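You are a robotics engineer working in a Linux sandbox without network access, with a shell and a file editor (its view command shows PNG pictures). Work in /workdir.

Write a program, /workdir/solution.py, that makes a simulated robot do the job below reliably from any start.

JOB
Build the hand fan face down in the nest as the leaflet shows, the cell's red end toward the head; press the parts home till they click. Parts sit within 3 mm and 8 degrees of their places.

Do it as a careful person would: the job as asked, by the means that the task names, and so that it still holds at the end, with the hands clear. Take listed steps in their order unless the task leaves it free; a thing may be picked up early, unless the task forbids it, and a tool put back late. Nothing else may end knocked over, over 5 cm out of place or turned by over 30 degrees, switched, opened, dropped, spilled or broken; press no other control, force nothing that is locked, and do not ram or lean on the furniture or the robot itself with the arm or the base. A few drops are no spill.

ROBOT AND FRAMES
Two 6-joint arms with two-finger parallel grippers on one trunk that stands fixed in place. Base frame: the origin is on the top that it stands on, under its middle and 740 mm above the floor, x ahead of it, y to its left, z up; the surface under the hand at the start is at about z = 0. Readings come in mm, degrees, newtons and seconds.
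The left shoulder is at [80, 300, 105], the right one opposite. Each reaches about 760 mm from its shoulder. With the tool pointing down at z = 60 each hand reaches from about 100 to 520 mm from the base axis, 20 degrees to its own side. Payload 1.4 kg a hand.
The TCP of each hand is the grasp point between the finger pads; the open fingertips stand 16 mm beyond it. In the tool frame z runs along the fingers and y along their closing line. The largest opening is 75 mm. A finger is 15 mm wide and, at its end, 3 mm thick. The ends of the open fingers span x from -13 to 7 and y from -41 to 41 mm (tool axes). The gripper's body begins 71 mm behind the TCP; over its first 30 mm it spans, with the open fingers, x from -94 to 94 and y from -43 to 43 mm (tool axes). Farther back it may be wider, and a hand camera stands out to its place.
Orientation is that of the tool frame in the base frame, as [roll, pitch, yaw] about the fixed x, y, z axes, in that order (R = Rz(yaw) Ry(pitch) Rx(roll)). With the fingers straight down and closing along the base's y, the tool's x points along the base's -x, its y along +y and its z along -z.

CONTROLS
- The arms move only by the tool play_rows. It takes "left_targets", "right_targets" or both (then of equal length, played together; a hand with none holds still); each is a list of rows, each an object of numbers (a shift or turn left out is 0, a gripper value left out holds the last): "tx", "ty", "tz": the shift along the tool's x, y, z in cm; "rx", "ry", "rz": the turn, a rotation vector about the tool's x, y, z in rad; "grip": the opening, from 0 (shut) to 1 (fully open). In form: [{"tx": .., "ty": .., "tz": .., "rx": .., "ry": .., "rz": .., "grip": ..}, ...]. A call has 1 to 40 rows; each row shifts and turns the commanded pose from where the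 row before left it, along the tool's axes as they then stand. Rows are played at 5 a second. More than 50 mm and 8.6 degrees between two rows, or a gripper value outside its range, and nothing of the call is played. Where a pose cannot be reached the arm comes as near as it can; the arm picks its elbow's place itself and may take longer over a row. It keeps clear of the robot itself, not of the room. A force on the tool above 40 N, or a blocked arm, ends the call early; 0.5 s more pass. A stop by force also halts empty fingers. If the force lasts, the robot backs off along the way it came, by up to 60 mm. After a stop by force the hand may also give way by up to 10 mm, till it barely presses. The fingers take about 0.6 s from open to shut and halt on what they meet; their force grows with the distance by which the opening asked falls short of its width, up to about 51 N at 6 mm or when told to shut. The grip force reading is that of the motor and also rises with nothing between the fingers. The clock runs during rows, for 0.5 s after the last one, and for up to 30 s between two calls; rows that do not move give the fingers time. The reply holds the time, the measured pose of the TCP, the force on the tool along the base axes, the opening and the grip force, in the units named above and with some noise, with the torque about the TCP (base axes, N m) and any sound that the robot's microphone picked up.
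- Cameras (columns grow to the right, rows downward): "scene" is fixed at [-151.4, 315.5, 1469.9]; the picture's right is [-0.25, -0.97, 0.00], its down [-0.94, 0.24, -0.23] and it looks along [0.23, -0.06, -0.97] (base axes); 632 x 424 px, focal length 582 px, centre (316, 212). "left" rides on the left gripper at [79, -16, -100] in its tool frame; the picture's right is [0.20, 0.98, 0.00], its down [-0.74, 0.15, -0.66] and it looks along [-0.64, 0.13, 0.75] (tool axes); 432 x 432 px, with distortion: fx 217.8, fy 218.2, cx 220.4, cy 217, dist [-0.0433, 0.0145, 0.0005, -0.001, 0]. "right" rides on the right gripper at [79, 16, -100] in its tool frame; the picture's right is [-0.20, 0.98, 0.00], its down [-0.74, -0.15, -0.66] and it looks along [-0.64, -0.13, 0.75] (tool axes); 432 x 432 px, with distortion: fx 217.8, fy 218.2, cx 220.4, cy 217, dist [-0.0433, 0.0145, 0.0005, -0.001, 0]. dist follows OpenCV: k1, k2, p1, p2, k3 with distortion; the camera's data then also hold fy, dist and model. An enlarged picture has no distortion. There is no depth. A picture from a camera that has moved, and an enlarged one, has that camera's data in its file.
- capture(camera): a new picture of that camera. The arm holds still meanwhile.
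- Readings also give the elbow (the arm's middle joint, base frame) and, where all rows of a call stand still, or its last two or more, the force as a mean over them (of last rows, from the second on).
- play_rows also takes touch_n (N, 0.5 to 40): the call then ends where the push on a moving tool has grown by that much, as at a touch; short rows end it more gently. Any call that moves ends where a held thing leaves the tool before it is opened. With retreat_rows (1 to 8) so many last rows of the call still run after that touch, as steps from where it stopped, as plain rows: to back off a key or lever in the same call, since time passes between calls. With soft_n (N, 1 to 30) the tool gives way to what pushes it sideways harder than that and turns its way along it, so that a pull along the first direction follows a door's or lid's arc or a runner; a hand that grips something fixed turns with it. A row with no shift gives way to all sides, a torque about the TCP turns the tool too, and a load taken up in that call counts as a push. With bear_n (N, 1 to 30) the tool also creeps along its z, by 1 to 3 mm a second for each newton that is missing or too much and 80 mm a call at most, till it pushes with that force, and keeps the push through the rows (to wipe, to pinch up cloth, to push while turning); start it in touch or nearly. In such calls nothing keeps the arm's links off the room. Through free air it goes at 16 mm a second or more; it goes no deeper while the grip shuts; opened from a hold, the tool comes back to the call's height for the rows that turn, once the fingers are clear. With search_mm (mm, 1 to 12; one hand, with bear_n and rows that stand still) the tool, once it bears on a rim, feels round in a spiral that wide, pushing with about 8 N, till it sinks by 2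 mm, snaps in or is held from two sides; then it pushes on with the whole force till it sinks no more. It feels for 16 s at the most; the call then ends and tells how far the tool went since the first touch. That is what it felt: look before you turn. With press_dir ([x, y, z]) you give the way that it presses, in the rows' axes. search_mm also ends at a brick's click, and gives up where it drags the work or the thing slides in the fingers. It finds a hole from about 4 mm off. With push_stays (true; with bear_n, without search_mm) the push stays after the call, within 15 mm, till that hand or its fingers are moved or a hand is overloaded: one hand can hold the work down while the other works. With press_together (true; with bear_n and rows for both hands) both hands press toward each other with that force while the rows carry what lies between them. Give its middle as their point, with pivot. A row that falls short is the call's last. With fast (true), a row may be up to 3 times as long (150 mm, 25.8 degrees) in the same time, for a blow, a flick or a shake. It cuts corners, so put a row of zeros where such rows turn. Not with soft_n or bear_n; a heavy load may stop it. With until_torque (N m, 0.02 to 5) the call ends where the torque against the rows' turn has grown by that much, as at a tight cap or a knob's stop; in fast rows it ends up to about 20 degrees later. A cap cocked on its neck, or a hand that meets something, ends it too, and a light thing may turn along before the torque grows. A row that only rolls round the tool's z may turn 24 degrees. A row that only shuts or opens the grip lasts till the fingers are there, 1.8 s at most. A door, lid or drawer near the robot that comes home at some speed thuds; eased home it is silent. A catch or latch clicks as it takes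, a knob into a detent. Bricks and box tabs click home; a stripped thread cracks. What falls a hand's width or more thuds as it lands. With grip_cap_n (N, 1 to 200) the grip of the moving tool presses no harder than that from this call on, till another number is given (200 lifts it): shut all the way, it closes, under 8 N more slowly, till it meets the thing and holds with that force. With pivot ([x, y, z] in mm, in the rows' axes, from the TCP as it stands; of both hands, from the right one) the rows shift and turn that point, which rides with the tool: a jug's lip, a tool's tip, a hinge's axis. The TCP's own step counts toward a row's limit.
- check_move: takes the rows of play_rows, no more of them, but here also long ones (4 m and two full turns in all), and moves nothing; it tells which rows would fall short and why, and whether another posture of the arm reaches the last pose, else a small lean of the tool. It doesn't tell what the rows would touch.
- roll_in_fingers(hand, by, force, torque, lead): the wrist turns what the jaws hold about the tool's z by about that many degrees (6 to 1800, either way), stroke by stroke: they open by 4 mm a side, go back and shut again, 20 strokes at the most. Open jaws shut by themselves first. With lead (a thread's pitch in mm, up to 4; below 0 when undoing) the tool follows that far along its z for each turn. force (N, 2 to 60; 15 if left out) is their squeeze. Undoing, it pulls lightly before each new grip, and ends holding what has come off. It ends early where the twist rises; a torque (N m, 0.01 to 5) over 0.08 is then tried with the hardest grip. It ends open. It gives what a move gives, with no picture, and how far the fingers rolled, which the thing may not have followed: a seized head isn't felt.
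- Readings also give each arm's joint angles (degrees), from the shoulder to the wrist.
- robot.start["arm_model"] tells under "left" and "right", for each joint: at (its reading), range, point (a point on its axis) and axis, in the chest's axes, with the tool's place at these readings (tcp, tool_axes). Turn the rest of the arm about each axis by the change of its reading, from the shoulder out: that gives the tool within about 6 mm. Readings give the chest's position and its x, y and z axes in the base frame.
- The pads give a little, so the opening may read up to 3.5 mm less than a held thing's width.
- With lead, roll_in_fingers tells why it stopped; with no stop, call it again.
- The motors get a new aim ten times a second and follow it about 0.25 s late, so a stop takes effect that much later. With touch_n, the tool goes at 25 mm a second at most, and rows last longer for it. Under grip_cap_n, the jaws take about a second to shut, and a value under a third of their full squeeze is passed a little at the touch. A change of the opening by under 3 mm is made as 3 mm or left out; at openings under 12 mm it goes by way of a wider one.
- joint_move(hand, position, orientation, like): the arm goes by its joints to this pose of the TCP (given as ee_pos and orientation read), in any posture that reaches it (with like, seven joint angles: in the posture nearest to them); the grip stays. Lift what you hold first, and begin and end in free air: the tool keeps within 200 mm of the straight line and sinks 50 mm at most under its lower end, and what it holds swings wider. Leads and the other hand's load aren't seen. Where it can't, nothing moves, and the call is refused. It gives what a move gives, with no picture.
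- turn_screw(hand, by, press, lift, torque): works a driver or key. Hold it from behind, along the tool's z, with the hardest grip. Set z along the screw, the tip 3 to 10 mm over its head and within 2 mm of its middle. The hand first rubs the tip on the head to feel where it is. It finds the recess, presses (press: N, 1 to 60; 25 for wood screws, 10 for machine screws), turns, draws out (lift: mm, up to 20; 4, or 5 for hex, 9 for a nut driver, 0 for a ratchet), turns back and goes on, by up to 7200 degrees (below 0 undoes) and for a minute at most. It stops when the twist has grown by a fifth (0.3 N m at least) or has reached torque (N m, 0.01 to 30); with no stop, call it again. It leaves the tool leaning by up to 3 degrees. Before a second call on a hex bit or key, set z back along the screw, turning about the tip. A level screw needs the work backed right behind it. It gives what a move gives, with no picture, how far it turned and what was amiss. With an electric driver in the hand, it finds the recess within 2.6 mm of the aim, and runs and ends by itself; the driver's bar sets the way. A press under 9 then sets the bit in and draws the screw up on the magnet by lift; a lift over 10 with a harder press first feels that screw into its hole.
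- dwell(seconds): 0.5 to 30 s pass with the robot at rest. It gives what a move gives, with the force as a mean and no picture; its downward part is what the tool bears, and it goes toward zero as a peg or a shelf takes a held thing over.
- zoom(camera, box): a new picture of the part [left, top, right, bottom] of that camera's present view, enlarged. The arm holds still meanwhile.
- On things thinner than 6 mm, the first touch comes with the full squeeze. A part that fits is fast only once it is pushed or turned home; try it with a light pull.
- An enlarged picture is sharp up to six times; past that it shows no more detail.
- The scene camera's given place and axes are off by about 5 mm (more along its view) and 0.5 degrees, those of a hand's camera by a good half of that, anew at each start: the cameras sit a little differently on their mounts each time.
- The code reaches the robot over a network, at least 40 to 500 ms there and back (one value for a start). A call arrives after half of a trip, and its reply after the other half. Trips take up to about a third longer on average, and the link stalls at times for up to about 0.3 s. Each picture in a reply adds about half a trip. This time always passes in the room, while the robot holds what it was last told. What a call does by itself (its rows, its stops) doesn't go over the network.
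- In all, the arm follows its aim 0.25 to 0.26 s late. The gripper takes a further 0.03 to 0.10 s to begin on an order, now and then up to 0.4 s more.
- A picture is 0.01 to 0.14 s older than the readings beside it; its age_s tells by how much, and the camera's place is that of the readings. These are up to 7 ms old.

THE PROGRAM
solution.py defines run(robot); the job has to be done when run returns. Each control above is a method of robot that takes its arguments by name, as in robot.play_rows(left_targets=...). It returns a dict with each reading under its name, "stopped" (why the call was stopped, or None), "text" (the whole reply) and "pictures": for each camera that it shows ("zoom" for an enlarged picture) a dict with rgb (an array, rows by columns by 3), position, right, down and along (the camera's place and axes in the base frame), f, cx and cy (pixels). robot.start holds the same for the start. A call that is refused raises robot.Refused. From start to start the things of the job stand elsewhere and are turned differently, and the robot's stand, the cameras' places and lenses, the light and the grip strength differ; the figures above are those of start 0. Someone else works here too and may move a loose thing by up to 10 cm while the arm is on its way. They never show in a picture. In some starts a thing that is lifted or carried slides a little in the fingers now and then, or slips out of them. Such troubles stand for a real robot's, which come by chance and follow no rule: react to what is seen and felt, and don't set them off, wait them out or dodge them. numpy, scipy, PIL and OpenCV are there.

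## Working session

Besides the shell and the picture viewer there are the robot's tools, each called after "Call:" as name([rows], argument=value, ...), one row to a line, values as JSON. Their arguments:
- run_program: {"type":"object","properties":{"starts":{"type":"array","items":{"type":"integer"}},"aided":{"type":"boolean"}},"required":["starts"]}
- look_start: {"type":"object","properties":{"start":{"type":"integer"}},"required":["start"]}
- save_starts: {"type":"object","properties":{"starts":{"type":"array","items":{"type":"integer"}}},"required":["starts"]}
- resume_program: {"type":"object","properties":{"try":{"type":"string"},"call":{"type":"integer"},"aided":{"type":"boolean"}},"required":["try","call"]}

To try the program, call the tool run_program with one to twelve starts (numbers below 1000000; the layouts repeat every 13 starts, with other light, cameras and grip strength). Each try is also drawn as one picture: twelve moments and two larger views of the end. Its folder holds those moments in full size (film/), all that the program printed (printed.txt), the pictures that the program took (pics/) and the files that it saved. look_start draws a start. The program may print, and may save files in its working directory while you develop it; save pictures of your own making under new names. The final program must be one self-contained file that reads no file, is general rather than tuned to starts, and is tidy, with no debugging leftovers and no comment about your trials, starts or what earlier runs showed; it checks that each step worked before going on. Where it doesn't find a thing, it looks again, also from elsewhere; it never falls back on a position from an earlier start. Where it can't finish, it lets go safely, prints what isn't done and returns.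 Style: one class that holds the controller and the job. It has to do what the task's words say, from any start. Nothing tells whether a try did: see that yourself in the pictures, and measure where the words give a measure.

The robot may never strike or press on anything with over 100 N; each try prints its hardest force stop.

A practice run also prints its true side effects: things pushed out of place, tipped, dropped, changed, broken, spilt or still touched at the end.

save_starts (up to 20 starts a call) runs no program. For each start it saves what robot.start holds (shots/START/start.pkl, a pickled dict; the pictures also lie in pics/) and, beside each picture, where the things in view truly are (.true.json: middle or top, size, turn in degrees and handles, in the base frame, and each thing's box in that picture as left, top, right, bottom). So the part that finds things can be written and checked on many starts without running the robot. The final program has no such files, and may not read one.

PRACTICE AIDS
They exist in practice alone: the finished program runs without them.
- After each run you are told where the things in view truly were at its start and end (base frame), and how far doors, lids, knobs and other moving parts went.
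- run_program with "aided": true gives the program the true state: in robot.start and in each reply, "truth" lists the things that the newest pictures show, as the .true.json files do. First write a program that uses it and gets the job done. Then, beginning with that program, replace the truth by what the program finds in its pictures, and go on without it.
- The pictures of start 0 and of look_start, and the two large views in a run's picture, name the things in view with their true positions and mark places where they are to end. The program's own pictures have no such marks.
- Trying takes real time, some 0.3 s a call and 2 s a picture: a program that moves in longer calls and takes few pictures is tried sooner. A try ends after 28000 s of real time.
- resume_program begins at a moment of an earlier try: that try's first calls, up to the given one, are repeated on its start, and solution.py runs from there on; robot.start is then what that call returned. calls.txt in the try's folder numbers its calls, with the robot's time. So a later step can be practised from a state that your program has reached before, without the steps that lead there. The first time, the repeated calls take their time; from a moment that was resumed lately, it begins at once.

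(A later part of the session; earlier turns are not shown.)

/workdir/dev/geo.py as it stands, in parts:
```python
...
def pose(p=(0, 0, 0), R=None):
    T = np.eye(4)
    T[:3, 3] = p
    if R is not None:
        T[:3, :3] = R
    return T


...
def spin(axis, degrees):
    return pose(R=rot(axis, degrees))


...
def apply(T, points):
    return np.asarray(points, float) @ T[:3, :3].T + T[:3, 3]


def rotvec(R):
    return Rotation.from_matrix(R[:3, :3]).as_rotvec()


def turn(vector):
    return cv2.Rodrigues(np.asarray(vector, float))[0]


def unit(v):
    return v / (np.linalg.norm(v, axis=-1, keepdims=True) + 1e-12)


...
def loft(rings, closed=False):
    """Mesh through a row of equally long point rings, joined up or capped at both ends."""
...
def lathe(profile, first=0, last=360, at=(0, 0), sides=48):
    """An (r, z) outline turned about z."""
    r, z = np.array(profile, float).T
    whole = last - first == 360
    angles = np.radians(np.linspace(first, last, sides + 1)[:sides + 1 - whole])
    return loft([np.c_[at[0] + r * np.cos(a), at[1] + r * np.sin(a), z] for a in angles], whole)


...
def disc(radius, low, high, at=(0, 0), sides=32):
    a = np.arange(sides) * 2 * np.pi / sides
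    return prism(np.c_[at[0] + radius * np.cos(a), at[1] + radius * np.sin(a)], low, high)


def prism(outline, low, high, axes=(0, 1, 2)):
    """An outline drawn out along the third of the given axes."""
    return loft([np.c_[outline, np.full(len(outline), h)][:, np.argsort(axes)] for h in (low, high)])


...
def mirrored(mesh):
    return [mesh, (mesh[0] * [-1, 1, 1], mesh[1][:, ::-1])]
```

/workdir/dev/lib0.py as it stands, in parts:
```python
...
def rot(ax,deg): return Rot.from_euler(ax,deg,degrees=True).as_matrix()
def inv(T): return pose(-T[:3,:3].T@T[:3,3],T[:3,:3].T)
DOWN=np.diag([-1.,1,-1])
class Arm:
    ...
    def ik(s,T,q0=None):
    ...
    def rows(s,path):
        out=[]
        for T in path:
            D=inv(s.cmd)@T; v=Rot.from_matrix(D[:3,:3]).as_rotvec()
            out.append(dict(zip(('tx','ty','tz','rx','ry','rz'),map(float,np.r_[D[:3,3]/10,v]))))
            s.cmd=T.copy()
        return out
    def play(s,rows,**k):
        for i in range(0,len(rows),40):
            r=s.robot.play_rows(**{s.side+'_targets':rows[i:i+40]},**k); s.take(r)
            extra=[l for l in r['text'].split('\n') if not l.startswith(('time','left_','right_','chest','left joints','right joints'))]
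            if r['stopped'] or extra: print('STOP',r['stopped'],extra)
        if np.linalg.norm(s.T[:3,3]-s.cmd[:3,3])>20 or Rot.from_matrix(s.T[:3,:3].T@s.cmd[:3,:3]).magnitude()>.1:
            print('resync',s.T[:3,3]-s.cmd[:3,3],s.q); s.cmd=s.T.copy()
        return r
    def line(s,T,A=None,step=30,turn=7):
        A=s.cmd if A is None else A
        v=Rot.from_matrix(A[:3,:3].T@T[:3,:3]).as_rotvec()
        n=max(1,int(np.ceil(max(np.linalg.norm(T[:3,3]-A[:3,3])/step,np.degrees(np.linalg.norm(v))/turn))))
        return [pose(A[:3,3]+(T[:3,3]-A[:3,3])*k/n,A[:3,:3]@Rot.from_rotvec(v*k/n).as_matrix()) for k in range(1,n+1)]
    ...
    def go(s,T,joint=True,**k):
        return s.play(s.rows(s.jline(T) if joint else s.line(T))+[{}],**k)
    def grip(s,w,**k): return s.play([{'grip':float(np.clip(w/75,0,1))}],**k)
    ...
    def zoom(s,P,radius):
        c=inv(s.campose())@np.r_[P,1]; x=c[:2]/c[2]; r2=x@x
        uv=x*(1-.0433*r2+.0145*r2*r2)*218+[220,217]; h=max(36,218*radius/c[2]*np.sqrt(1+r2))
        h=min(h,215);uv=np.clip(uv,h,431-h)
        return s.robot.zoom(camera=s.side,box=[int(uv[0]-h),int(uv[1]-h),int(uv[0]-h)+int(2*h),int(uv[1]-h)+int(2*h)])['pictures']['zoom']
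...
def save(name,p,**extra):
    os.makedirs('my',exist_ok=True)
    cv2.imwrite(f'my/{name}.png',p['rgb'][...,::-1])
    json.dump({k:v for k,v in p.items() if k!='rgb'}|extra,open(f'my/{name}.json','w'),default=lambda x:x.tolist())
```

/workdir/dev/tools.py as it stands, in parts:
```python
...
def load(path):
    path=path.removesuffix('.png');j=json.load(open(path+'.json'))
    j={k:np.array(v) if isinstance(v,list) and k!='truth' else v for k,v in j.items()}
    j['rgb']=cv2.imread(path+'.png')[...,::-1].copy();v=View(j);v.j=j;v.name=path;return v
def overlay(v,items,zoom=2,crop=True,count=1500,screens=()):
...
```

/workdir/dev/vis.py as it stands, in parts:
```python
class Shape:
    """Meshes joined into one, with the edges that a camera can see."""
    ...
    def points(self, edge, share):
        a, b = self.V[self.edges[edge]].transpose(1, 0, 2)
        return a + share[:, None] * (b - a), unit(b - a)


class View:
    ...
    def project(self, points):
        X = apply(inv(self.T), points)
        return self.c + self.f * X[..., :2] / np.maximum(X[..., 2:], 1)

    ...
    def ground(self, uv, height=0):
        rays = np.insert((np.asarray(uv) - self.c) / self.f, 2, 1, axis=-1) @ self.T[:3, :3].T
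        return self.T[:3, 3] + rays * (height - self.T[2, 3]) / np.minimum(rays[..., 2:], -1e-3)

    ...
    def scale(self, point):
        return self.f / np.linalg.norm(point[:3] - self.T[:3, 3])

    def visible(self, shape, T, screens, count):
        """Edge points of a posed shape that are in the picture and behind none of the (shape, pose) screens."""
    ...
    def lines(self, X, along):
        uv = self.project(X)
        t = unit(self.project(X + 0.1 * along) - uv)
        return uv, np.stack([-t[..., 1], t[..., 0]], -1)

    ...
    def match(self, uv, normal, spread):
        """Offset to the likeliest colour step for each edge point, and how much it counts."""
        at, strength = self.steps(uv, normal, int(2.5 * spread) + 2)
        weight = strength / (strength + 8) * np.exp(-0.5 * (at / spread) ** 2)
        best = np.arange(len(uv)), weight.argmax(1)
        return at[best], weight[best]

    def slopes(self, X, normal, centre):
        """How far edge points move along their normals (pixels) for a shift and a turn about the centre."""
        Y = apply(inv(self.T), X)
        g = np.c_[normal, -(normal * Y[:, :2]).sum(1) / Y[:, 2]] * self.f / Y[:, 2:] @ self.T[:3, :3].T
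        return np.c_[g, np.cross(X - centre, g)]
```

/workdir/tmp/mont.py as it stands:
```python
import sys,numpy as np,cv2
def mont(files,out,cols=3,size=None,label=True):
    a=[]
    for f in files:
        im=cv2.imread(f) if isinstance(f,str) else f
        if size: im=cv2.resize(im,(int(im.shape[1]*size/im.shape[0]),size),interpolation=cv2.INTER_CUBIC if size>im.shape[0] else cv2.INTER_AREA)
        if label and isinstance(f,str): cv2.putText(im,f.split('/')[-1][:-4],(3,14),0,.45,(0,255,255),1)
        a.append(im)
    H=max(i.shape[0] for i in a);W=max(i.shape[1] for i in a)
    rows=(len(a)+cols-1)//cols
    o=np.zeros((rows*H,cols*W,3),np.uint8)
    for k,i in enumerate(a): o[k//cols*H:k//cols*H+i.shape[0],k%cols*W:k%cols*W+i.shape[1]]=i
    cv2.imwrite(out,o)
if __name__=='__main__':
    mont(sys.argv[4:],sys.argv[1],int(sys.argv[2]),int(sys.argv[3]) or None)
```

View /workdir/tmp/a.png

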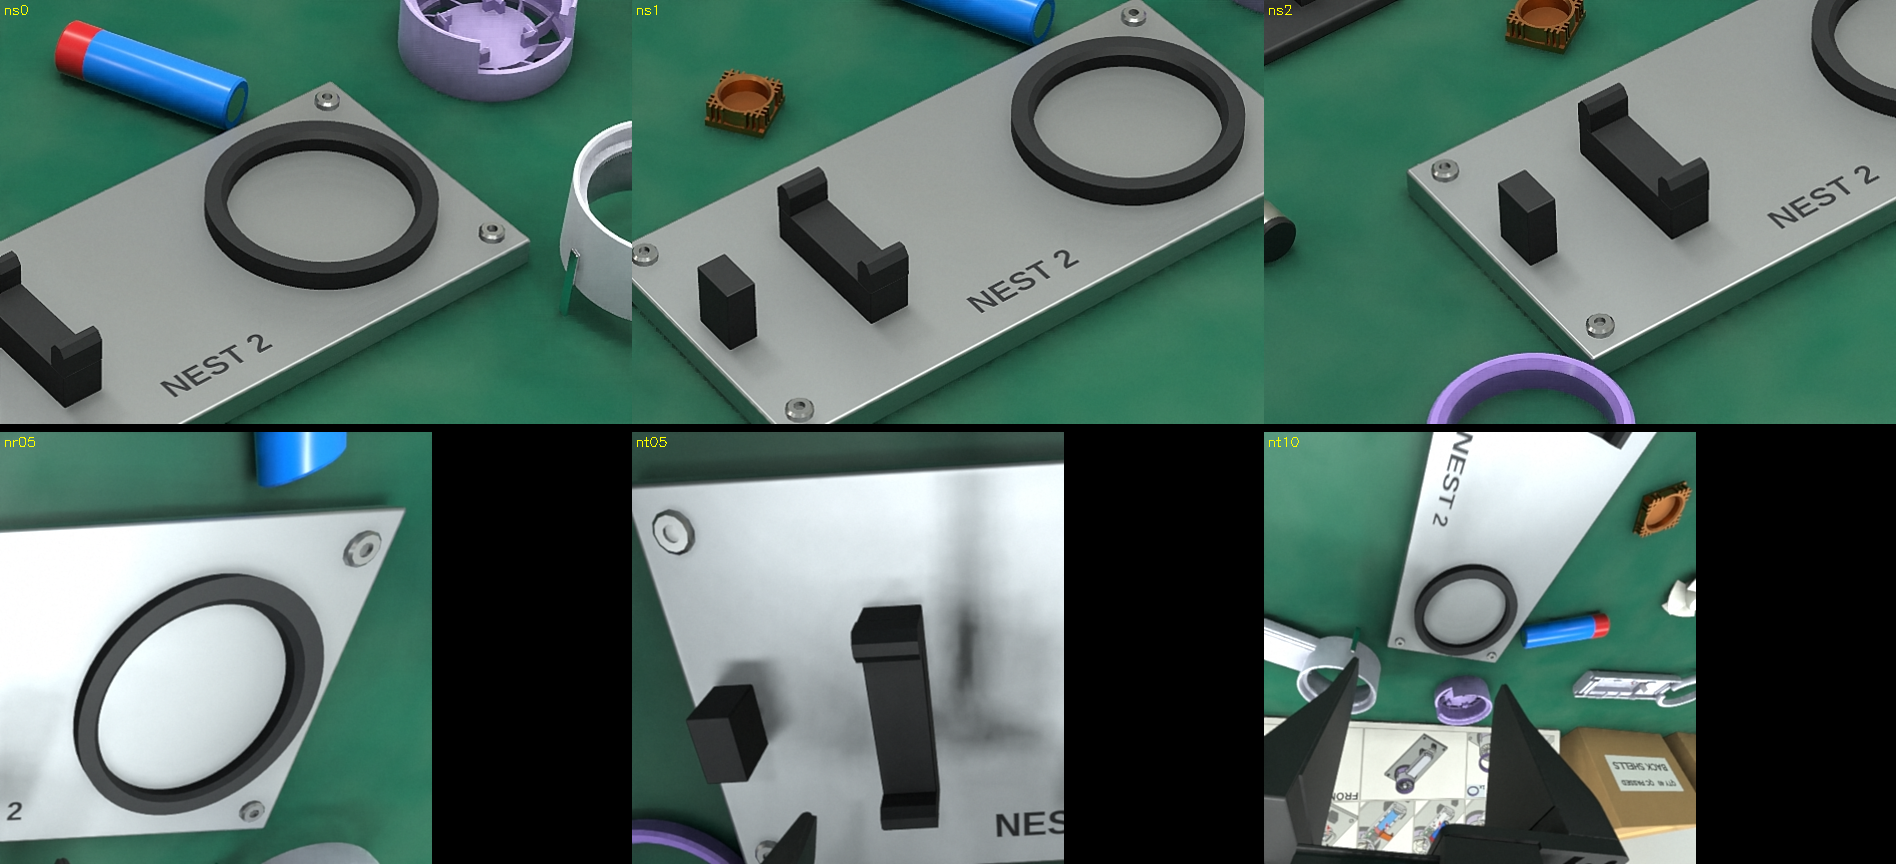

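```bash
cd /workdir; cat >> dev/vis.py <<'E'

    def responses(self, shrink):
        """For eight directions, how clearly an edge of that direction passes each pixel of a smaller copy."""
        small = cv2.resize(self.smooth, None, fx=1 / shrink, fy=1 / shrink, interpolation=cv2.INTER_AREA)
        gx, gy = (cv2.Sobel(small, cv2.CV_32F, *d, scale=1 / 8) for d in ((1, 0), (0, 1)))
        g = [np.linalg.norm(gx * np.float32(np.cos(a)) + gy * np.float32(np.sin(a)), axis=2)
             for a in np.arange(8) * np.pi / 8]
        return [cv2.GaussianBlur((g[k] - g[k - 4]).clip(0) / (g[k] + 6), (0, 0), 0.8) for k in range(8)]

    def search(self, shape, poses, radius, cell, screens=(), keep=4):
        """The best fitting few of the poses, each shifted level by up to the radius."""
        shrink = max(1.0, cell * self.scale(poses[0][:3, 3]))
        maps = self.responses(shrink)
        n = int(min(radius * self.scale(poses[0][:3, 3]) / shrink + 1, 150))
        maps = [cv2.copyMakeBorder(m, n, n, n, n, cv2.BORDER_CONSTANT, value=float(m.mean())) for m in maps]
        found = []
        for T in poses:
            X, along = shape.points(*self.visible(shape, T, screens, 350))
            if len(X) < 15:
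                continue
            X = apply(T, X)
            uv, normal = self.lines(X, along @ T[:3, :3].T)
            kinds = np.round(np.arctan2(normal[:, 1], normal[:, 0]) * 8 / np.pi).astype(int) % 8
            cells = np.clip((uv + 0.5) / shrink, 0, np.array(maps[0].shape[::-1]) - 2 * n - 1).astype(int)
            score = sum(maps[k][v:v + 2 * n + 1, u:u + 2 * n + 1] for k, (u, v) in zip(kinds, cells)) / (len(X) + 10)
            middle = X.mean(0)
            for _ in range(2):
                _, best, _, at = cv2.minMaxLoc(score)
                cv2.circle(score, at, 3, 0, -1)
                shift = self.ground(self.project(middle) + (np.array(at) - n) * shrink, middle[2]) - middle
                found.append((best, pose(shift) @ T))
        return [T for _, T in sorted(found, key=lambda f: -f[0])[:keep]]


def fit(views, shape, T, sigma, screens=(), spreads=(6, 4, 2.5, 1.5, 1.2), expected=None, count=900):
    """Pose that lays the shape's edges on the pictures, held to the expected one by sigma (mm, degrees).

    Gives the pose, the share of the edges that were met, and the covariance."""
    expected = T if expected is None else expected
    firm = np.diag(1 / np.r_[sigma[:3], np.radians(sigma[3:])] ** 2) if np.ndim(sigma) == 1 else np.linalg.inv(sigma)
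    H, met = firm, np.zeros(1)
    for spread in spreads:
        marks = [(view, *shape.points(*view.visible(shape, T, screens, count))) for view in views]
        marks = [m for m in marks if len(m[1]) > 5]
        if not marks:
            return T, 0.0, np.linalg.inv(firm)
        for _ in range(3):
            H = firm.copy()
            b = firm @ np.r_[expected[:3, 3] - T[:3, 3], rotvec(expected @ inv(T))]
            met = []
            for view, X, along in marks:
                X = apply(T, X)
                uv, normal = view.lines(X, along @ T[:3, :3].T)
                offset, weight = view.match(uv, normal, spread)
                J = view.slopes(X, normal, T[:3, 3])
                met.append(weight)
                weight = weight / (spread ** 2 + 2 * offset ** 2)
                H += J.T @ (J * weight[:, None])
                b += J.T @ (offset * weight)
            step = np.linalg.solve(H, b)
            T = pose(T[:3, 3] + step[:3], turn(step[3:]) @ T[:3, :3])
        met = np.concatenate(met)
    return T, met.sum() / (len(met) + 10), np.linalg.inv(H)
E
cat >> dev/tools.py <<'E'
def gripper(width):
    fingers=[loft([[(x0,s*width/2,16-d),(6.8,s*width/2,16-d),(6.8,s*(width/2+t),16-d),(x0,s*(width/2+t),16-d)] for d,x0,t in((0,-6.5,3),(20,-25.5,6),(45,-50,15),(76,-94,26))]) for s in(1,-1)]
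    return fingers+[box(-94,8,-max(50,width/2+28),max(50,width/2+28),-95,-60)]
def fat_gripper(width,m=4):
    return Shape([loft([[(x0-m,s*(width/2-m),16-d),(6.8+m,s*(width/2-m),16-d),(6.8+m,s*(width/2+t+m),16-d),(x0-m,s*(width/2+t+m),16-d)] for d,x0,t in((-m,-6.5,3),(20,-25.5,6),(45,-50,15),(76,-94,26))]) for s in(1,-1)]+[box(-94,12,-70,70,-95,-56)])
def bundle(build,P,data,free,spreads=(3,2,1.5,1.2,1.2),psig=1.0,count=1500):
    """data: list of dict(v,T,sigma,screens,T0); joint fit of params and poses"""
    P=dict(P);P0=dict(P);n=len(free)
    for d in data:d.setdefault('T0',d['T'].copy())
    for spread in spreads:
        sh=Shape(build(**P));dV=[(np.vstack([m[0] for m in build(**(P|{k:P[k]+.01}))])-sh.V)/.01 for k in free]
        H=np.eye(n)/psig**2;b=np.array([P0[k]-P[k] for k in free])/psig**2;back=[]
        for d in data:
            v=d['v'];d['T'],d['q'],_=fit([v],sh,d['T'],d['sigma'],d.get('screens',()),(spread,),d['T0'],count);T=d['T']
            e,s=v.visible(sh,T,d.get('screens',()),count)
            if len(e)<10:continue
            X,al=sh.points(e,s);X=apply(T,X);uv,nm=v.lines(X,al@T[:3,:3].T);off,w=v.match(uv,nm,spread);w=w/(spread**2+2*off**2)
            J=v.slopes(X,nm,T[:3,3]);E=sh.edges[e]
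            K=np.stack([((D[E[:,0]]*(1-s[:,None])+D[E[:,1]]*s[:,None])@T[:3,:3].T*J[:,:3]).sum(1) for D in dV],1)
            sg=d['sigma'];firm=np.diag(1/np.r_[sg[:3],np.radians(sg[3:])]**2)
            A=firm+J.T@(J*w[:,None]);a=J.T@(off*w)+firm@np.r_[d['T0'][:3,3]-T[:3,3],rotvec(d['T0']@inv(T))];B=J.T@(K*w[:,None])
            H+=K.T@(K*w[:,None])-B.T@np.linalg.solve(A,B);b+=K.T@(off*w)-B.T@np.linalg.solve(A,a);back.append((d,A,a,B))
        st=np.linalg.solve(H,b)
        for k,x in zip(free,st):P[k]+=x
        for d,A,a,B in back:
            s=np.linalg.solve(A,a-B@st);d['T']=pose(d['T'][:3,3]+s[:3],turn(s[3:])@d['T'][:3,:3])
    sd=np.sqrt(np.diag(np.linalg.inv(H)))
    print(' '.join(f'{k}={P[k]:.2f}'+(f'(±{s:.2f})' if s>.05 else '')+',' for k,s in zip(free,sd)));print('q',np.array([d['q'] for d in data]))
    return P
def locate(v,sh,T,sigma,radius,cell=.7,yaws=(0,),screens=(),keep=4,spreads=(6,4,2.5,1.5,1.2)):
    c=v.search(sh,[pose(T[:3,3],rot('z',a)@T[:3,:3]) for a in yaws],radius,cell,screens,keep)
    if not c: return T,0
    return max((fit([v],sh,C,sigma,screens,spreads)[:2] for C in c),key=lambda r:r[1])
E
cat > tmp/nest.py <<'E'
exec(open('dev/tools.py').read())
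def nest(hw=50,y0=-167,y1=43,h=8,ri=30.3,rc=32.5,ro=36.5,hr=15,hc=12,sy0=-117,sy1=-105,sx=23,sh=22,cx=17,ch=31,cc=27,ct=21,px=8,py0=-157,py1=-147,ph=32,bx=42,by0=-159,by1=35,br=4,bh=10.5):
    return [box(-hw,hw,y0,y1,0,h),lathe([(ri,h),(ro,h),(ro,hr),(rc,hr),(ri,hc)]),box(-sx,sx,sy0,sy1,h,sh),
      *mirrored(prism([(cx,sh),(sx,sh),(sx,ch),(ct,ch),(cx,cc)],sy0,sy1,(0,2,1))),box(-px,px,py0,py1,h,ph),
      *[disc(br,h,bh,(x,y),12) for x in(-bx,bx) for y in(by0,by1)]]
import inspect
P={k:float(p.default) for k,p in inspect.signature(nest).parameters.items()}
NEST={11:(345,187),3:(265,-175),4:(340,82),9:(322,165)}
if __name__=='__main__':
  data=[];sh=Shape(nest())
  for s,N in NEST.items():
    for k in(1,0,2):
        v=load(f'runs/010_start{s}/my/ns{k}')
        if k==1:T,q=locate(v,sh,pose([*N,0],rot('z',-90)),[20,20,3,.3,.3,1],15,1,keep=2,spreads=(8,6,4))
        data.append(dict(v=v,T=T,sigma=[5,5,3,.3,.3,1]))
  P=bundle(nest,P,data,list(P),spreads=(8,6,5,4,3,3,2,2,1.5),psig=3)
  sh=Shape(nest(**P))
  mont([overlay(d['v'],[(sh,d['T'])],1,False) for d in data[0:12:3]],'tmp/a.png',2)
  pickle.dump((P,[d['T'] for d in data]),open('tmp/nest.pk','wb'))
E
time python3 tmp/nest.py
```

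```text
hw=49.53, y0=-164.56(±0.15), y1=44.19(±0.06), h=9.33(±0.06), ri=30.04, rc=31.77, ro=37.00, hr=16.47(±0.07), hc=14.39(±0.08), sy0=-117.74(±0.11), sy1=-103.98(±0.11), sx=23.63, sh=22.27(±0.10), cx=17.56, ch=32.61(±0.11), cc=30.08(±0.12), ct=22.07(±0.05), px=7.80, py0=-157.77(±0.15), py1=-148.11(±0.15), ph=31.73(±0.12), bx=41.25(±0.06), by0=-156.28(±0.15), by1=35.72(±0.09), br=3.93, bh=10.56(±0.13),
q [0.71 0.71 0.67 0.72 0.74 0.67 0.75 0.78 0.71 0.7  0.74 0.63]
real	0m4.147s
user	0m7.219s
sys	0m0.641s
```

View /workdir/tmp/a.png

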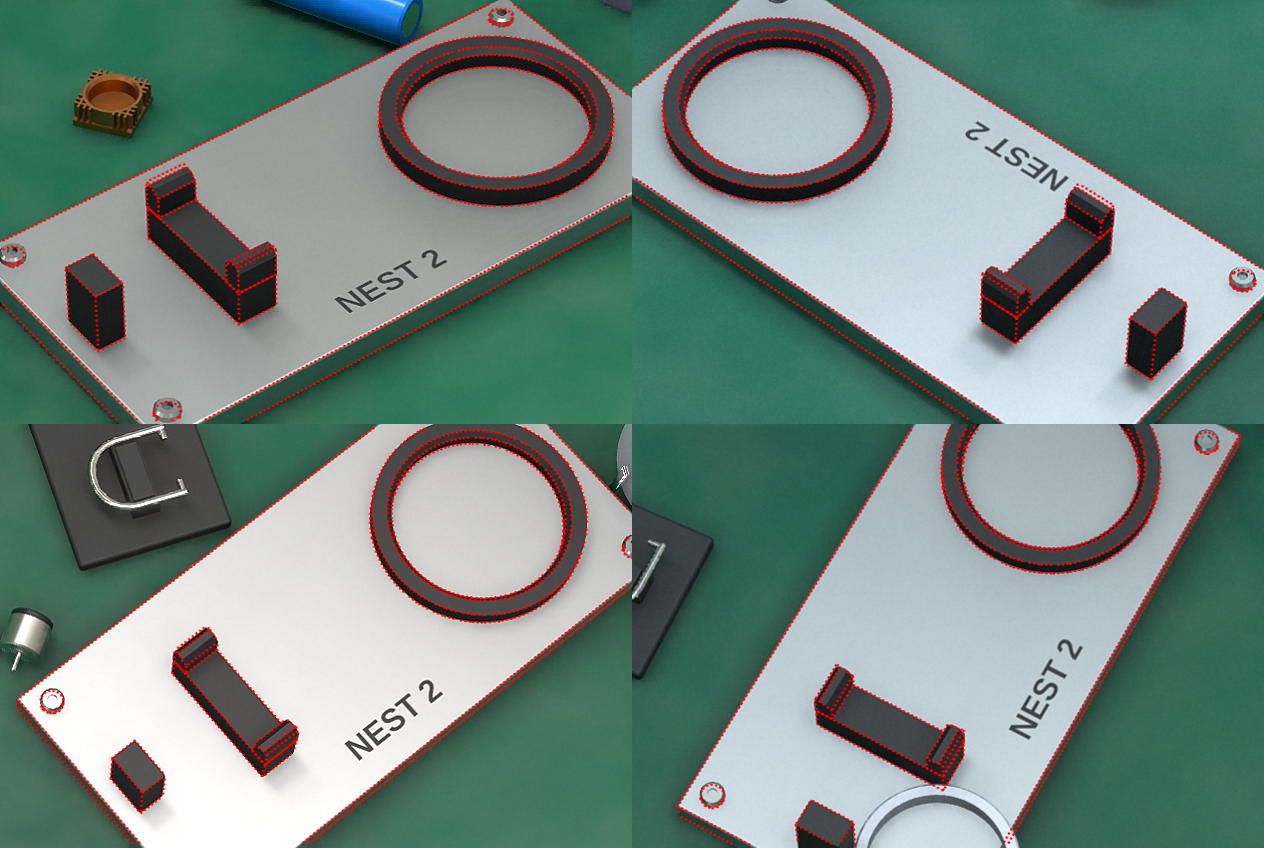

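```bash
cd /workdir; cat > tmp/nest2.py <<'E'
exec(open('dev/tools.py').read())
def nest(hw=49.6,y0=-164.6,y1=44.2,h=10,ri=30.04,rc=31.8,ro=37,hr=17.1,hc=15,sy0=-117.8,sy1=-104,sx=23.6,sh=23,cx=17.6,ch=33,cc=30.5,ct=20.5,co=31,px=7.8,py0=-157.8,py1=-148.1,ph=32.4,bx=41.3,by0=-156.3,by1=35.7,br=3.9,bh=11.5,e=0.7,b=0):
    return [loft([[(-hw+i,y0+i,z),(hw-i,y0+i,z),(hw-i,y1-i,z),(-hw+i,y1-i,z)] for i,z in((0,b),(0,h-e),(e,h))]),lathe([(ri,h),(ro,h),(ro,hr),(rc,hr),(ri,hc)]),box(-sx,sx,sy0,sy1,h,sh),
      *mirrored(prism([(cx,sh),(sx,sh),(sx,co),(ct,ch),(cx,cc)],sy0,sy1,(0,2,1))),box(-px,px,py0,py1,h,ph),
      *[disc(br,h,bh,(x,y),12) for x in(-bx,bx) for y in(by0,by1)]]
import inspect
P={k:float(p.default) for k,p in inspect.signature(nest).parameters.items()}
NEST={11:(345,187),3:(265,-175),4:(340,82),9:(322,165)}
if __name__=='__main__':
  data=[];sh=Shape(nest());G=fat_gripper(75)
  for s,N in NEST.items():
    for f in sorted(glob.glob(f'runs/010_start{s}/my/nh*.png')):
        v=load(f);sc=[(G,v.j['T'])]
        T,q=locate(v,sh,pose([*N,0],rot('z',-90)),[20,20,20,4,4,4],30,2,(-4,0,4),sc,keep=3,spreads=(10,7,5,3,2,1.5))
        data.append(dict(v=v,T=T,sigma=[20,20,20,4,4,4],screens=sc,s=s,q=q))
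        k=int(f[-6:-4])+1
        if k%5==0:
          for n in('nr','nt'):
            v=load(f'runs/010_start{s}/my/{n}{k:02}');T1,q,_=fit([v],sh,T,[1,1,1,.3,.3,.3],sc)
            data.append(dict(v=v,T=T1,sigma=[1,1,1,.2,.2,.2],screens=sc,s=s,q=q))
  print(np.array([d['q'] for d in data]))
  data=[d for d in data if d['q']>.35]
  P=bundle(nest,P,data,[k for k in P if k not in('ro','h')],spreads=(3,2,1.5,1.2,1.2),psig=1)
  sh=Shape(nest(**P))
  mont([overlay(d['v'],[(sh,d['T'])],1,False,screens=d['screens']) for d in data[2:10]],'tmp/a.png',4)
  pickle.dump((P,[(d['s'],d['v'].name,d['T'],d['q']) for d in data]),open('tmp/nest.pk','wb'))
E
time python3 tmp/nest2.py
```

```text
[0.7  0.7  0.71 0.74 0.72 0.62 0.44 0.74 0.75 0.75 0.79 0.71 0.6  0.68 0.74 0.76 0.77 0.72 0.72 0.62 0.7  0.73 0.71 0.76 0.75 0.72 0.69 0.53 0.75 0.74 0.77
 0.73 0.75 0.63 0.68 0.73 0.77 0.71 0.71 0.75 0.77 0.64 0.67 0.76 0.71 0.78 0.78 0.78 0.72 0.58 0.74 0.77 0.7  0.78 0.76 0.72 0.63 0.7  0.77 0.77 0.77 0.76
 0.64 0.69 0.77 0.73 0.77 0.72 0.71 0.68 0.6  0.69 0.7  0.75 0.7  0.75 0.73 0.64 0.64 0.75 0.75 0.71 0.75 0.7  0.61 0.59 0.75 0.74 0.76 0.77 0.73 0.59 0.67
 0.75 0.8  0.74 0.73 0.74 0.7  0.61 0.75 0.74 0.7  0.77 0.72 0.63 0.56 0.74 0.7  0.69 0.51 0.75 0.75 0.59 0.56 0.73 0.75 0.71 0.75 0.73 0.78 0.56 0.77 0.79
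 0.76 0.75 0.76 0.73 0.48 0.69 0.76 0.75 0.76 0.72 0.59 0.58 0.78 0.76 0.75 0.78 0.73 0.58 0.57 0.74]
hw=49.35, y0=-164.39, y1=44.16, ri=30.02, rc=31.77, hr=16.90, hc=14.85, sy0=-117.96, sy1=-104.18, sx=23.92, sh=22.89, cx=17.53, ch=33.13(±0.05), cc=30.42(±0.06), ct=19.50, co=30.69(±0.06), px=7.83, py0=-158.01, py1=-148.34, ph=32.16, bx=41.15, by0=-156.22, by1=35.70, br=4.23, bh=12.03, e=0.01, b=9.25(±0.09),
q [0.75 0.76 0.74 0.76 0.79 0.77 0.69 0.75 0.77 0.77 0.8  0.74 0.69 0.76 0.76 0.75 0.81 0.74 0.74 0.72 0.75 0.76 0.72 0.79 0.78 0.77 0.78 0.7  0.79 0.77 0.79
 0.77 0.77 0.75 0.76 0.76 0.8  0.78 0.76 0.77 0.78 0.74 0.75 0.78 0.78 0.81 0.81 0.79 0.77 0.73 0.77 0.78 0.78 0.81 0.78 0.75 0.73 0.75 0.78 0.79 0.79 0.78
 0.78 0.77 0.8  0.79 0.79 0.77 0.76 0.74 0.72 0.74 0.74 0.78 0.76 0.78 0.76 0.72 0.73 0.77 0.8  0.77 0.77 0.75 0.73 0.69 0.79 0.79 0.79 0.8  0.76 0.71 0.74
 0.75 0.82 0.76 0.8  0.78 0.77 0.69 0.78 0.77 0.76 0.8  0.8  0.72 0.71 0.76 0.75 0.76 0.59 0.78 0.78 0.74 0.71 0.78 0.77 0.76 0.78 0.78 0.8  0.65 0.78 0.81
 0.78 0.77 0.78 0.74 0.62 0.72 0.77 0.77 0.78 0.77 0.69 0.72 0.79 0.79 0.77 0.8  0.78 0.73 0.73 0.77]
real	0m42.216s
user	1m14.198s
sys	0m9.265s
```

View /workdir/tmp/a.png

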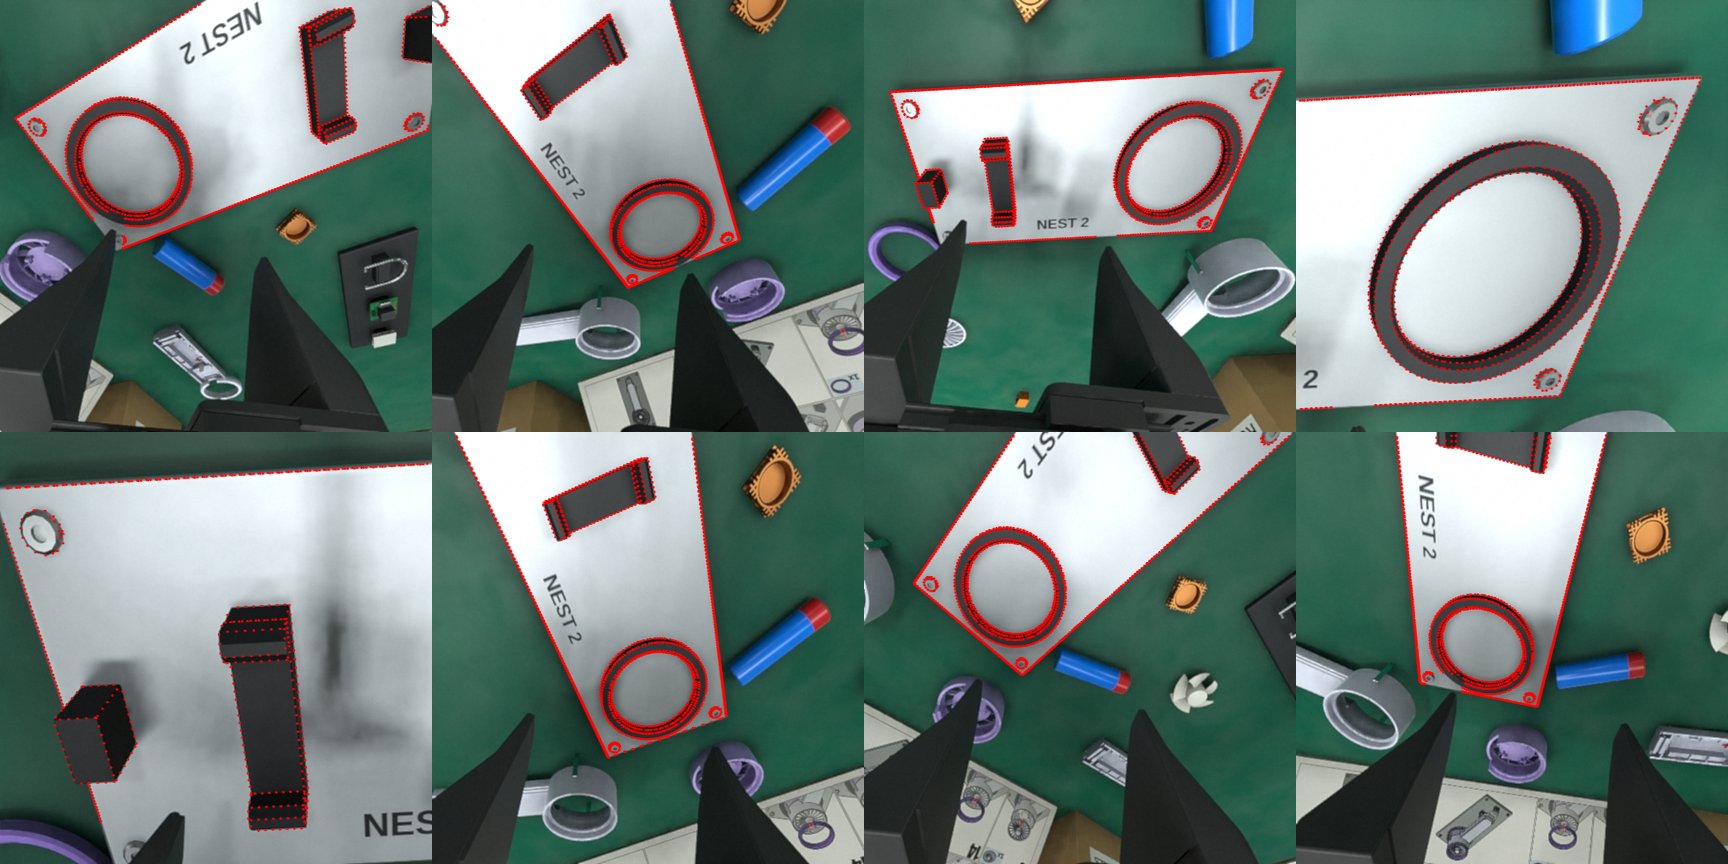

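```bash
cd /workdir; cat > tmp/kin2.py <<'E'
exec(open('dev/tools.py').read())
from scipy.optimize import least_squares
P,D=pickle.load(open('tmp/nest.pk','rb'))
NEST={11:(345,187),3:(265,-175),4:(340,82),9:(322,165)}
class K:
    def __init__(s,st,side):
        m=st['arm_model'][side];chest=np.array(st['chest position']);idx=[0,1,3,4,5,6]
        s.at=np.array(m['at'])[idx];s.pt=np.array(m['point'])[idx]+chest; s.ax=unit(np.array(m['axis'])[idx])
        s.home=pose(np.array(m['tcp'])+chest,Rotation.from_matrix(np.array(m['tool_axes']).T).as_matrix())
    def fk(s,q):
        R=np.eye(3);t=np.zeros(3);P=[];A=[]
        for i in range(6):
            P.append(R@s.pt[i]+t);A.append(R@s.ax[i]);Ri=turn(s.ax[i]*np.radians(q[i]-s.at[i]));t=t+R@(s.pt[i]-Ri@s.pt[i]);R=R@Ri
        return pose(t,R)@s.home,np.array(P),np.array(A)
def tw(x): return pose(x[:3],turn(np.radians(x[3:6])))
def torque(T,P,A):
    c=[(P[1]+P[2])/2,(P[2]+P[3])/2,P[4],apply(T,[-44,0,-120])];m=[1.4,1.0,.5,.9];first=[1,2,3,5]
    return np.array([sum(mm*9.81*np.cross((cc-P[j])/1000,[0,0,-1])@A[j] for cc,mm,f in zip(c,m,first) if j<=f) for j in range(6)])
for s in NEST:
    st=pickle.load(open(f'shots/{s}/start.pkl','rb'));obs=[];side='right' if s==3 else 'left';k=K(st,side);prev=None
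    for ss,name,T,q in D:
        if ss!=s or '/nh' not in name:continue
        v=load(name);Tt=v.j['T'];qq=v.j['q'];F,Pp,A=k.fk(qq)
        obs.append(dict(q=qq,T=Tt,X=inv(Tt)@v.T,C=inv(T)@v.T,tau=torque(F,Pp,A),dir=np.sign(qq-prev) if prev is not None else 0*qq,F=F,N=T));prev=qq
    print('start',s,'fk-read',np.abs([o['F'][:3,3]-o['T'][:3,3] for o in obs]).max(0),'X sd',np.std([o['X'][:3,3] for o in obs],0),obs[0]['X'][:3,3])
    print(' raw nest tilt',np.mean([np.degrees(rotvec(o['N']@spin('z',90))) for o in obs],0),np.std([np.degrees(rotvec(o['N']@spin('z',90))) for o in obs],0),'z',np.mean([o['N'][:3,3] for o in obs],0),np.std([o['N'][:3,3] for o in obs],0))
    for mode in('off','off+sag','off+sag+dir','off+sag+sgn','off+sag+gain'):
        def res(x):
            N=pose([*NEST[s],0],rot('z',-90))@tw(x[:6]);r=[]
            for o in obs:
                dq=x[6:12]+('sag' in mode)*x[19:25]*o['tau']+('dir' in mode)*x[25:31]*o['dir']+('sgn' in mode)*x[25:31]*np.tanh(o['tau']/.03)+('gain' in mode)*x[25:31]*(o['q']-k.at)/100
                T=k.fk(o['q']+dq)[0]@inv(o['F'])@o['T'];C=o['C'].copy();C[:3,3]*=1+x[18]/100
                Tobs=N@C@inv(o['X']@tw(x[12:18]))
                r+=[*(T[:3,3]-Tobs[:3,3]),*(3*np.degrees(rotvec(T@inv(Tobs))))]
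            return np.r_[r,x[:6]*[.01,.01,.3,10,10,.1],x[6:12]*.1,x[12:15]*.1,x[15:18]*1,x[18]*.1,x[19:]*.1]
        o=least_squares(res,np.zeros(31));r=o.fun[:len(obs)*6].reshape(-1,6)/[1,1,1,3,3,3];x=o.x
        print(' ',mode,'rms',r.std(0),'\n     N',x[:6],'dq',x[6:12],'X',x[12:18],'sc',x[18].round(2),'\n     sag',x[19:25],'ex',x[25:])
E
time python3 tmp/kin2.py
```

```text
start 11 fk-read [0.3  0.5  0.63] X sd [0.86 0.69 0.13] [ 77.56 -16.57 -99.62]
 raw nest tilt [-1.23  1.4   0.08] [0.24 0.19 0.2 ] z [331.37 173.59  -1.43] [1.17 1.54 1.31]
  off rms [0.29 0.55 0.51 0.16 0.1  0.18] 
     N [ 7.08 -9.78  0.09 -0.1  -0.09  0.52] dq [-0.03 -0.46  1.22 -1.26  1.75  0.35] X [-0.95  1.79 -4.26 -0.02 -0.18 -0.17] sc 0.16 
     sag [0. 0. 0. 0. 0. 0.] ex [0. 0. 0. 0. 0. 0.]
  off+sag rms [0.28 0.54 0.5  0.16 0.1  0.18] 
     N [  6.95 -10.12   0.09  -0.1   -0.08   0.53] dq [-0.01 -0.58  0.43 -1.36  1.75  0.38] X [-0.89  2.02 -4.25 -0.02 -0.17 -0.17] sc 0.0 
     sag [-0.    0.01  0.2  -0.05 -0.73  0.02] ex [0. 0. 0. 0. 0. 0.]
  off+sag+dir rms [0.25 0.28 0.45 0.15 0.11 0.07] 
     N [ 7.62 -8.37  0.35 -0.1  -0.08  0.5 ] dq [-0.05  0.11 -0.29 -1.26  1.73  0.29] X [-1.02  2.39 -5.04  0.   -0.15 -0.15] sc 0.38 
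     sag [ 0.   -0.05  0.25 -0.25 -1.14  0.03] ex [-0.14  0.05  0.02 -0.03 -0.03 -0.04]
  off+sag+sgn rms [0.27 0.55 0.5  0.15 0.1  0.18] 
     N [  6.97 -10.06   0.11  -0.1   -0.08   0.52] dq [-0.02 -0.28  0.2  -0.95  1.76  0.37] X [-0.91  2.02 -4.26 -0.02 -0.18 -0.17] sc -0.01 
     sag [ 0.    0.01  0.2  -0.06  0.85  0.02] ex [-0.   -0.28  0.2  -0.41 -0.11  0.65]
  off+sag+gain rms [0.28 0.54 0.48 0.15 0.1  0.17] 
     N [ 7.74 -7.96  0.25 -0.1  -0.09  0.6 ] dq [ 0.05  0.43 -1.52 -0.92  1.74  0.41] X [-0.83  1.26 -4.26  0.   -0.16 -0.15] sc 0.5 
     sag [-0.   -0.05  0.38 -0.25  0.05  0.02] ex [-0.37  1.01  0.7  -0.18  0.56 -0.07]
start 3 fk-read [0.34 0.55 0.43] X sd [0.41 0.45 0.19] [  79.14   16.55 -101.44]
 raw nest tilt [ 0.9  -3.19  1.87] [0.69 0.33 0.23] z [ 288.96 -163.88    4.48] [2.   5.18 1.38]
  off rms [0.49 0.52 0.41 0.11 0.13 0.18] 
     N [-2.36  4.11  2.78 -0.07  0.1   0.23] dq [-0.23 -0.29  1.45  1.73 -1.65  1.38] X [ 0.26  2.6  -4.47  0.18 -0.21 -0.14] sc 0.27 
     sag [0. 0. 0. 0. 0. 0.] ex [0. 0. 0. 0. 0. 0.]
  off+sag rms [0.42 0.42 0.34 0.11 0.09 0.18] 
     N [-1.51  1.79  0.31 -0.07  0.08  0.12] dq [-0.13 -1.4   1.4   1.76 -1.68  1.6 ] X [ 0.15 -0.11 -0.03  0.12 -0.2  -0.15] sc -0.4 
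     sag [-0.    0.14  0.04  1.35  3.35  0.  ] ex [0. 0. 0. 0. 0. 0.]
  off+sag+dir rms [0.24 0.19 0.33 0.08 0.07 0.09] 
     N [-2.53  3.59  1.15 -0.06  0.07  0.16] dq [-0.17 -0.9   0.25  2.07 -1.66  1.51] X [ 0.14 -0.14 -0.41  0.11 -0.21 -0.16] sc -0.19 
     sag [-0.    0.13  0.15  0.89  2.77 -0.03] ex [-0.15 -0.02  0.01 -0.07 -0.06 -0.01]
  off+sag+sgn rms [0.42 0.42 0.34 0.1  0.08 0.18] 
     N [-1.42  1.77  0.22 -0.07  0.08  0.14] dq [-0.15 -0.71  0.76  0.19 -1.68  1.57] X [ 0.18 -0.12 -0.01  0.13 -0.2  -0.15] sc -0.42 
     sag [-0.    0.14  0.03  1.33 -0.05 -0.  ] ex [ 0.   -0.71  0.76  1.56  0.17 -0.03]
  off+sag+gain rms [0.43 0.41 0.34 0.1  0.08 0.16] 
     N [-1.89  3.56  0.7  -0.07  0.08 -0.13] dq [ 0.14  1.28 -0.65  1.9  -1.66  1.62] X [ 0.18 -0.35  1.03  0.13 -0.2  -0.15] sc -0.74 
     sag [-0.   -0.15  0.39  0.84  1.22  0.02] ex [-1.27  3.39 -0.26 -0.89 -1.95  0.19]
start 4 fk-read [0.46 0.53 0.65] X sd [0.6  0.81 0.15] [ 78.11 -17.3  -99.77]
 raw nest tilt [-0.18 -0.56  0.28] [0.35 0.16 0.17] z [335.39  74.45   4.33] [1.15 1.16 1.19]
  off rms [0.49 0.62 0.77 0.13 0.09 0.16] 
     N [ 6.94 -5.19  0.64 -0.17 -0.15  0.12] dq [-0.43  0.31  0.14  0.03 -0.52 -0.53] X [ 0.22  1.02  2.23  0.24 -0.12 -0.05] sc -0.1 
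     sag [0. 0. 0. 0. 0. 0.] ex [0. 0. 0. 0. 0. 0.]
  off+sag rms [0.46 0.57 0.73 0.14 0.09 0.16] 
     N [ 6.08 -6.23 -0.55 -0.17 -0.14  0.13] dq [-0.4  -0.39 -0.87 -0.12 -0.52 -0.49] X [ 0.23  0.36  3.17  0.19 -0.11 -0.05] sc -0.1 
     sag [-0.    0.06  0.29  0.31  1.05 -0.03] ex [0. 0. 0. 0. 0. 0.]
  off+sag+dir rms [0.36 0.36 0.62 0.1  0.08 0.07] 
     N [ 6.97 -5.05  0.12 -0.15 -0.12  0.12] dq [-0.42 -0.19 -0.42 -0.18 -0.48 -0.54] X [ 0.11  1.29  2.59  0.17 -0.1  -0.06] sc -0.15 
     sag [-0.    0.07  0.14  0.32 -0.06 -0.05] ex [-0.13 -0.1  -0.01 -0.02 -0.09 -0.04]
  off+sag+sgn rms [0.46 0.57 0.73 0.14 0.09 0.16] 
     N [ 6.09 -6.22 -0.55 -0.17 -0.14  0.13] dq [-0.4  -0.19 -0.45 -0.06 -0.52 -0.49] X [ 0.23  0.36  3.17  0.19 -0.11 -0.05] sc -0.1 
     sag [ 0.    0.06  0.29  0.31  1.49 -0.03] ex [-0.   -0.19 -0.45 -0.06 -0.03 -0.94]
  off+sag+gain rms [0.48 0.53 0.71 0.12 0.07 0.13] 
     N [ 6.96 -2.68  0.13 -0.17 -0.14  0.39] dq [-0.06 -1.67 -1.48  0.06 -0.51 -0.52] X [ 0.11  1.28  2.07  0.21 -0.11 -0.06] sc 0.25 
     sag [ 0.    0.29  0.22  0.2   0.45 -0.04] ex [-1.4  -3.39  0.58  0.01 -0.28  0.04]
start 9 fk-read [0.66 0.45 0.46] X sd [0.85 0.82 0.23] [ 77.39 -16.71 -99.38]
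 raw nest tilt [1.17 0.33 0.87] [0.36 0.39 0.17] z [337.43 180.88  -1.99] [2.42 4.05 1.56]
  off rms [0.36 0.61 0.53 0.32 0.19 0.16] 
     N [-8.19 13.26  2.05 -0.04 -0.07 -0.46] dq [ 0.23 -0.35  0.5  -0.96 -0.93 -1.03] X [-1.49 -0.95 -7.49 -0.12 -0.11 -0.03] sc -0.06 
     sag [0. 0. 0. 0. 0. 0.] ex [0. 0. 0. 0. 0. 0.]
  off+sag rms [0.34 0.58 0.47 0.3  0.18 0.16] 
     N [-9.08 11.32 -0.07 -0.04 -0.05 -0.42] dq [ 0.27 -1.33  0.74 -1.05 -0.93 -0.96] X [-1.38 -2.7  -4.71 -0.21 -0.13 -0.05] sc -0.44 
     sag [-0.    0.11  0.03  0.77  2.73  0.03] ex [0. 0. 0. 0. 0. 0.]
  off+sag+dir rms [0.22 0.4  0.45 0.29 0.18 0.06] 
     N [-8.37 12.59  0.12 -0.05 -0.04 -0.42] dq [ 0.26 -0.87 -0.05 -0.95 -0.93 -0.97] X [-1.49 -2.64 -4.26 -0.18 -0.14 -0.02] sc -0.55 
     sag [-0.    0.07  0.12  0.58  0.9  -0.01] ex [-0.17 -0.01 -0.02 -0.02 -0.1   0.  ]
  off+sag+sgn rms [0.35 0.57 0.47 0.3  0.18 0.16] 
     N [-9.08 11.24 -0.09 -0.05 -0.06 -0.41] dq [ 0.27 -0.67  0.43 -1.44 -0.93 -0.95] X [-1.39 -2.63 -4.74 -0.21 -0.13 -0.05] sc -0.45 
     sag [0.   0.11 0.02 0.7  4.4  0.03] ex [ 0.   -0.67  0.43  0.38 -0.13  0.84]
  off+sag+gain rms [0.34 0.57 0.47 0.31 0.17 0.11] 
     N [-9.49 11.76  0.4  -0.05 -0.05 -0.28] dq [ 0.44 -0.63  0.79 -1.47 -0.92 -1.  ] X [-1.49 -1.49 -4.49 -0.21 -0.14 -0.05] sc -1.25 
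     sag [-0.    0.01  0.14  0.67  0.81  0.  ] ex [-1.12  0.42 -0.81 -0.02 -1.34  0.01]
real	0m37.990s
user	0m37.677s
sys	0m0.116s
```

```bash
cd /workdir
cat > dev/t1.py <<'E'
LOG=[]
def run(robot):
    L=Arm(robot,'left');Rr=Arm(robot,'right')
    X0={}
    for A in(L,Rr):
        p=robot.start['pictures'][A.side];X0[A.side]=inv(A.T)@pose(p['position'],np.c_[p['right'],p['down'],p['along']])
    def log(tag,A=L):
        LOG.append(dict(tag=tag,cmd=A.cmd.copy(),T=A.T,q=A.q,F=A.F,M=A.r[A.side+'_ft_torque'],t=A.r['time'],stop=A.r['stopped']))
    L.go(pose([240,300,110],DOWN));Rr.go(pose([240,-300,110],DOWN))
    for A,P in((L,[150,560,100]),(Rr,[150,-560,100])):
        A.go(pose(P,rot('z',np.sign(P[1])*70)@DOWN))
        for w in(75,40,10,0):
            A.grip(w);A.play([{}])
            for sg in((1,-1) if w>20 else (0,)):
                save(f'tip_{A.side}_{w}_{sg}',A.zoom(A.T[:3]@[0,sg*w/2,8,1],10),X0=X0[A.side],w=A.width,T=A.T)
    A=Rr;rng=np.random.default_rng(1)
    sgn=np.array([1,1,1,-1,1,1.])
    for P,yaw in(([300,-480,50],0),([250,-330,50],60)):
      for mode in range(3):
        for k in range(5):
            T=pose(np.array(P)+rng.uniform(-1,1,3),rot('z',yaw)@DOWN);q=A.ik(T)[0]
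            off=np.array([1.0,.8,1.2,2.5,2,2])*sgn
            A.go(A.fk(q-off)[0]);n=(2,5,10)[mode]
            A.play(A.rows([A.fk(q-off*(1-(i+1)/n))[0] for i in range(n)])+[{}]);log(f'app{mode}',A)
            A.play([{}]);log(f'rest{mode}',A)
            A.play(A.rows([pose(T[:3,3]-[0,0,(i+1)*12/n],T[:3,:3]) for i in range(n)])+[{}]);log(f'down{mode}',A)
    T=pose([250,-330,26],DOWN);A.go(T);log('pre',A)
    for i in range(14):
        A.go(pose([250,-330,24-2*i],DOWN));log('press',A)
        if A.F[2]>28:break
    A.go(pose([250,-330,40],DOWN));log('up',A)
    r=A.play(A.rows(A.line(pose([250,-330,0],DOWN),step=2)),touch_n=3);log('touch',A);print(r['text'])
    A.play([{},{},{}]);log('after',A)
    A.play([{'tz':-1},{'tz':-1},{},{}]);log('after',A)
    json.dump(LOG,open('log.json','w'),default=lambda x:x.tolist())
E
cat dev/lib0.py dev/t1.py > solution.py
```

```text
(no output)
```

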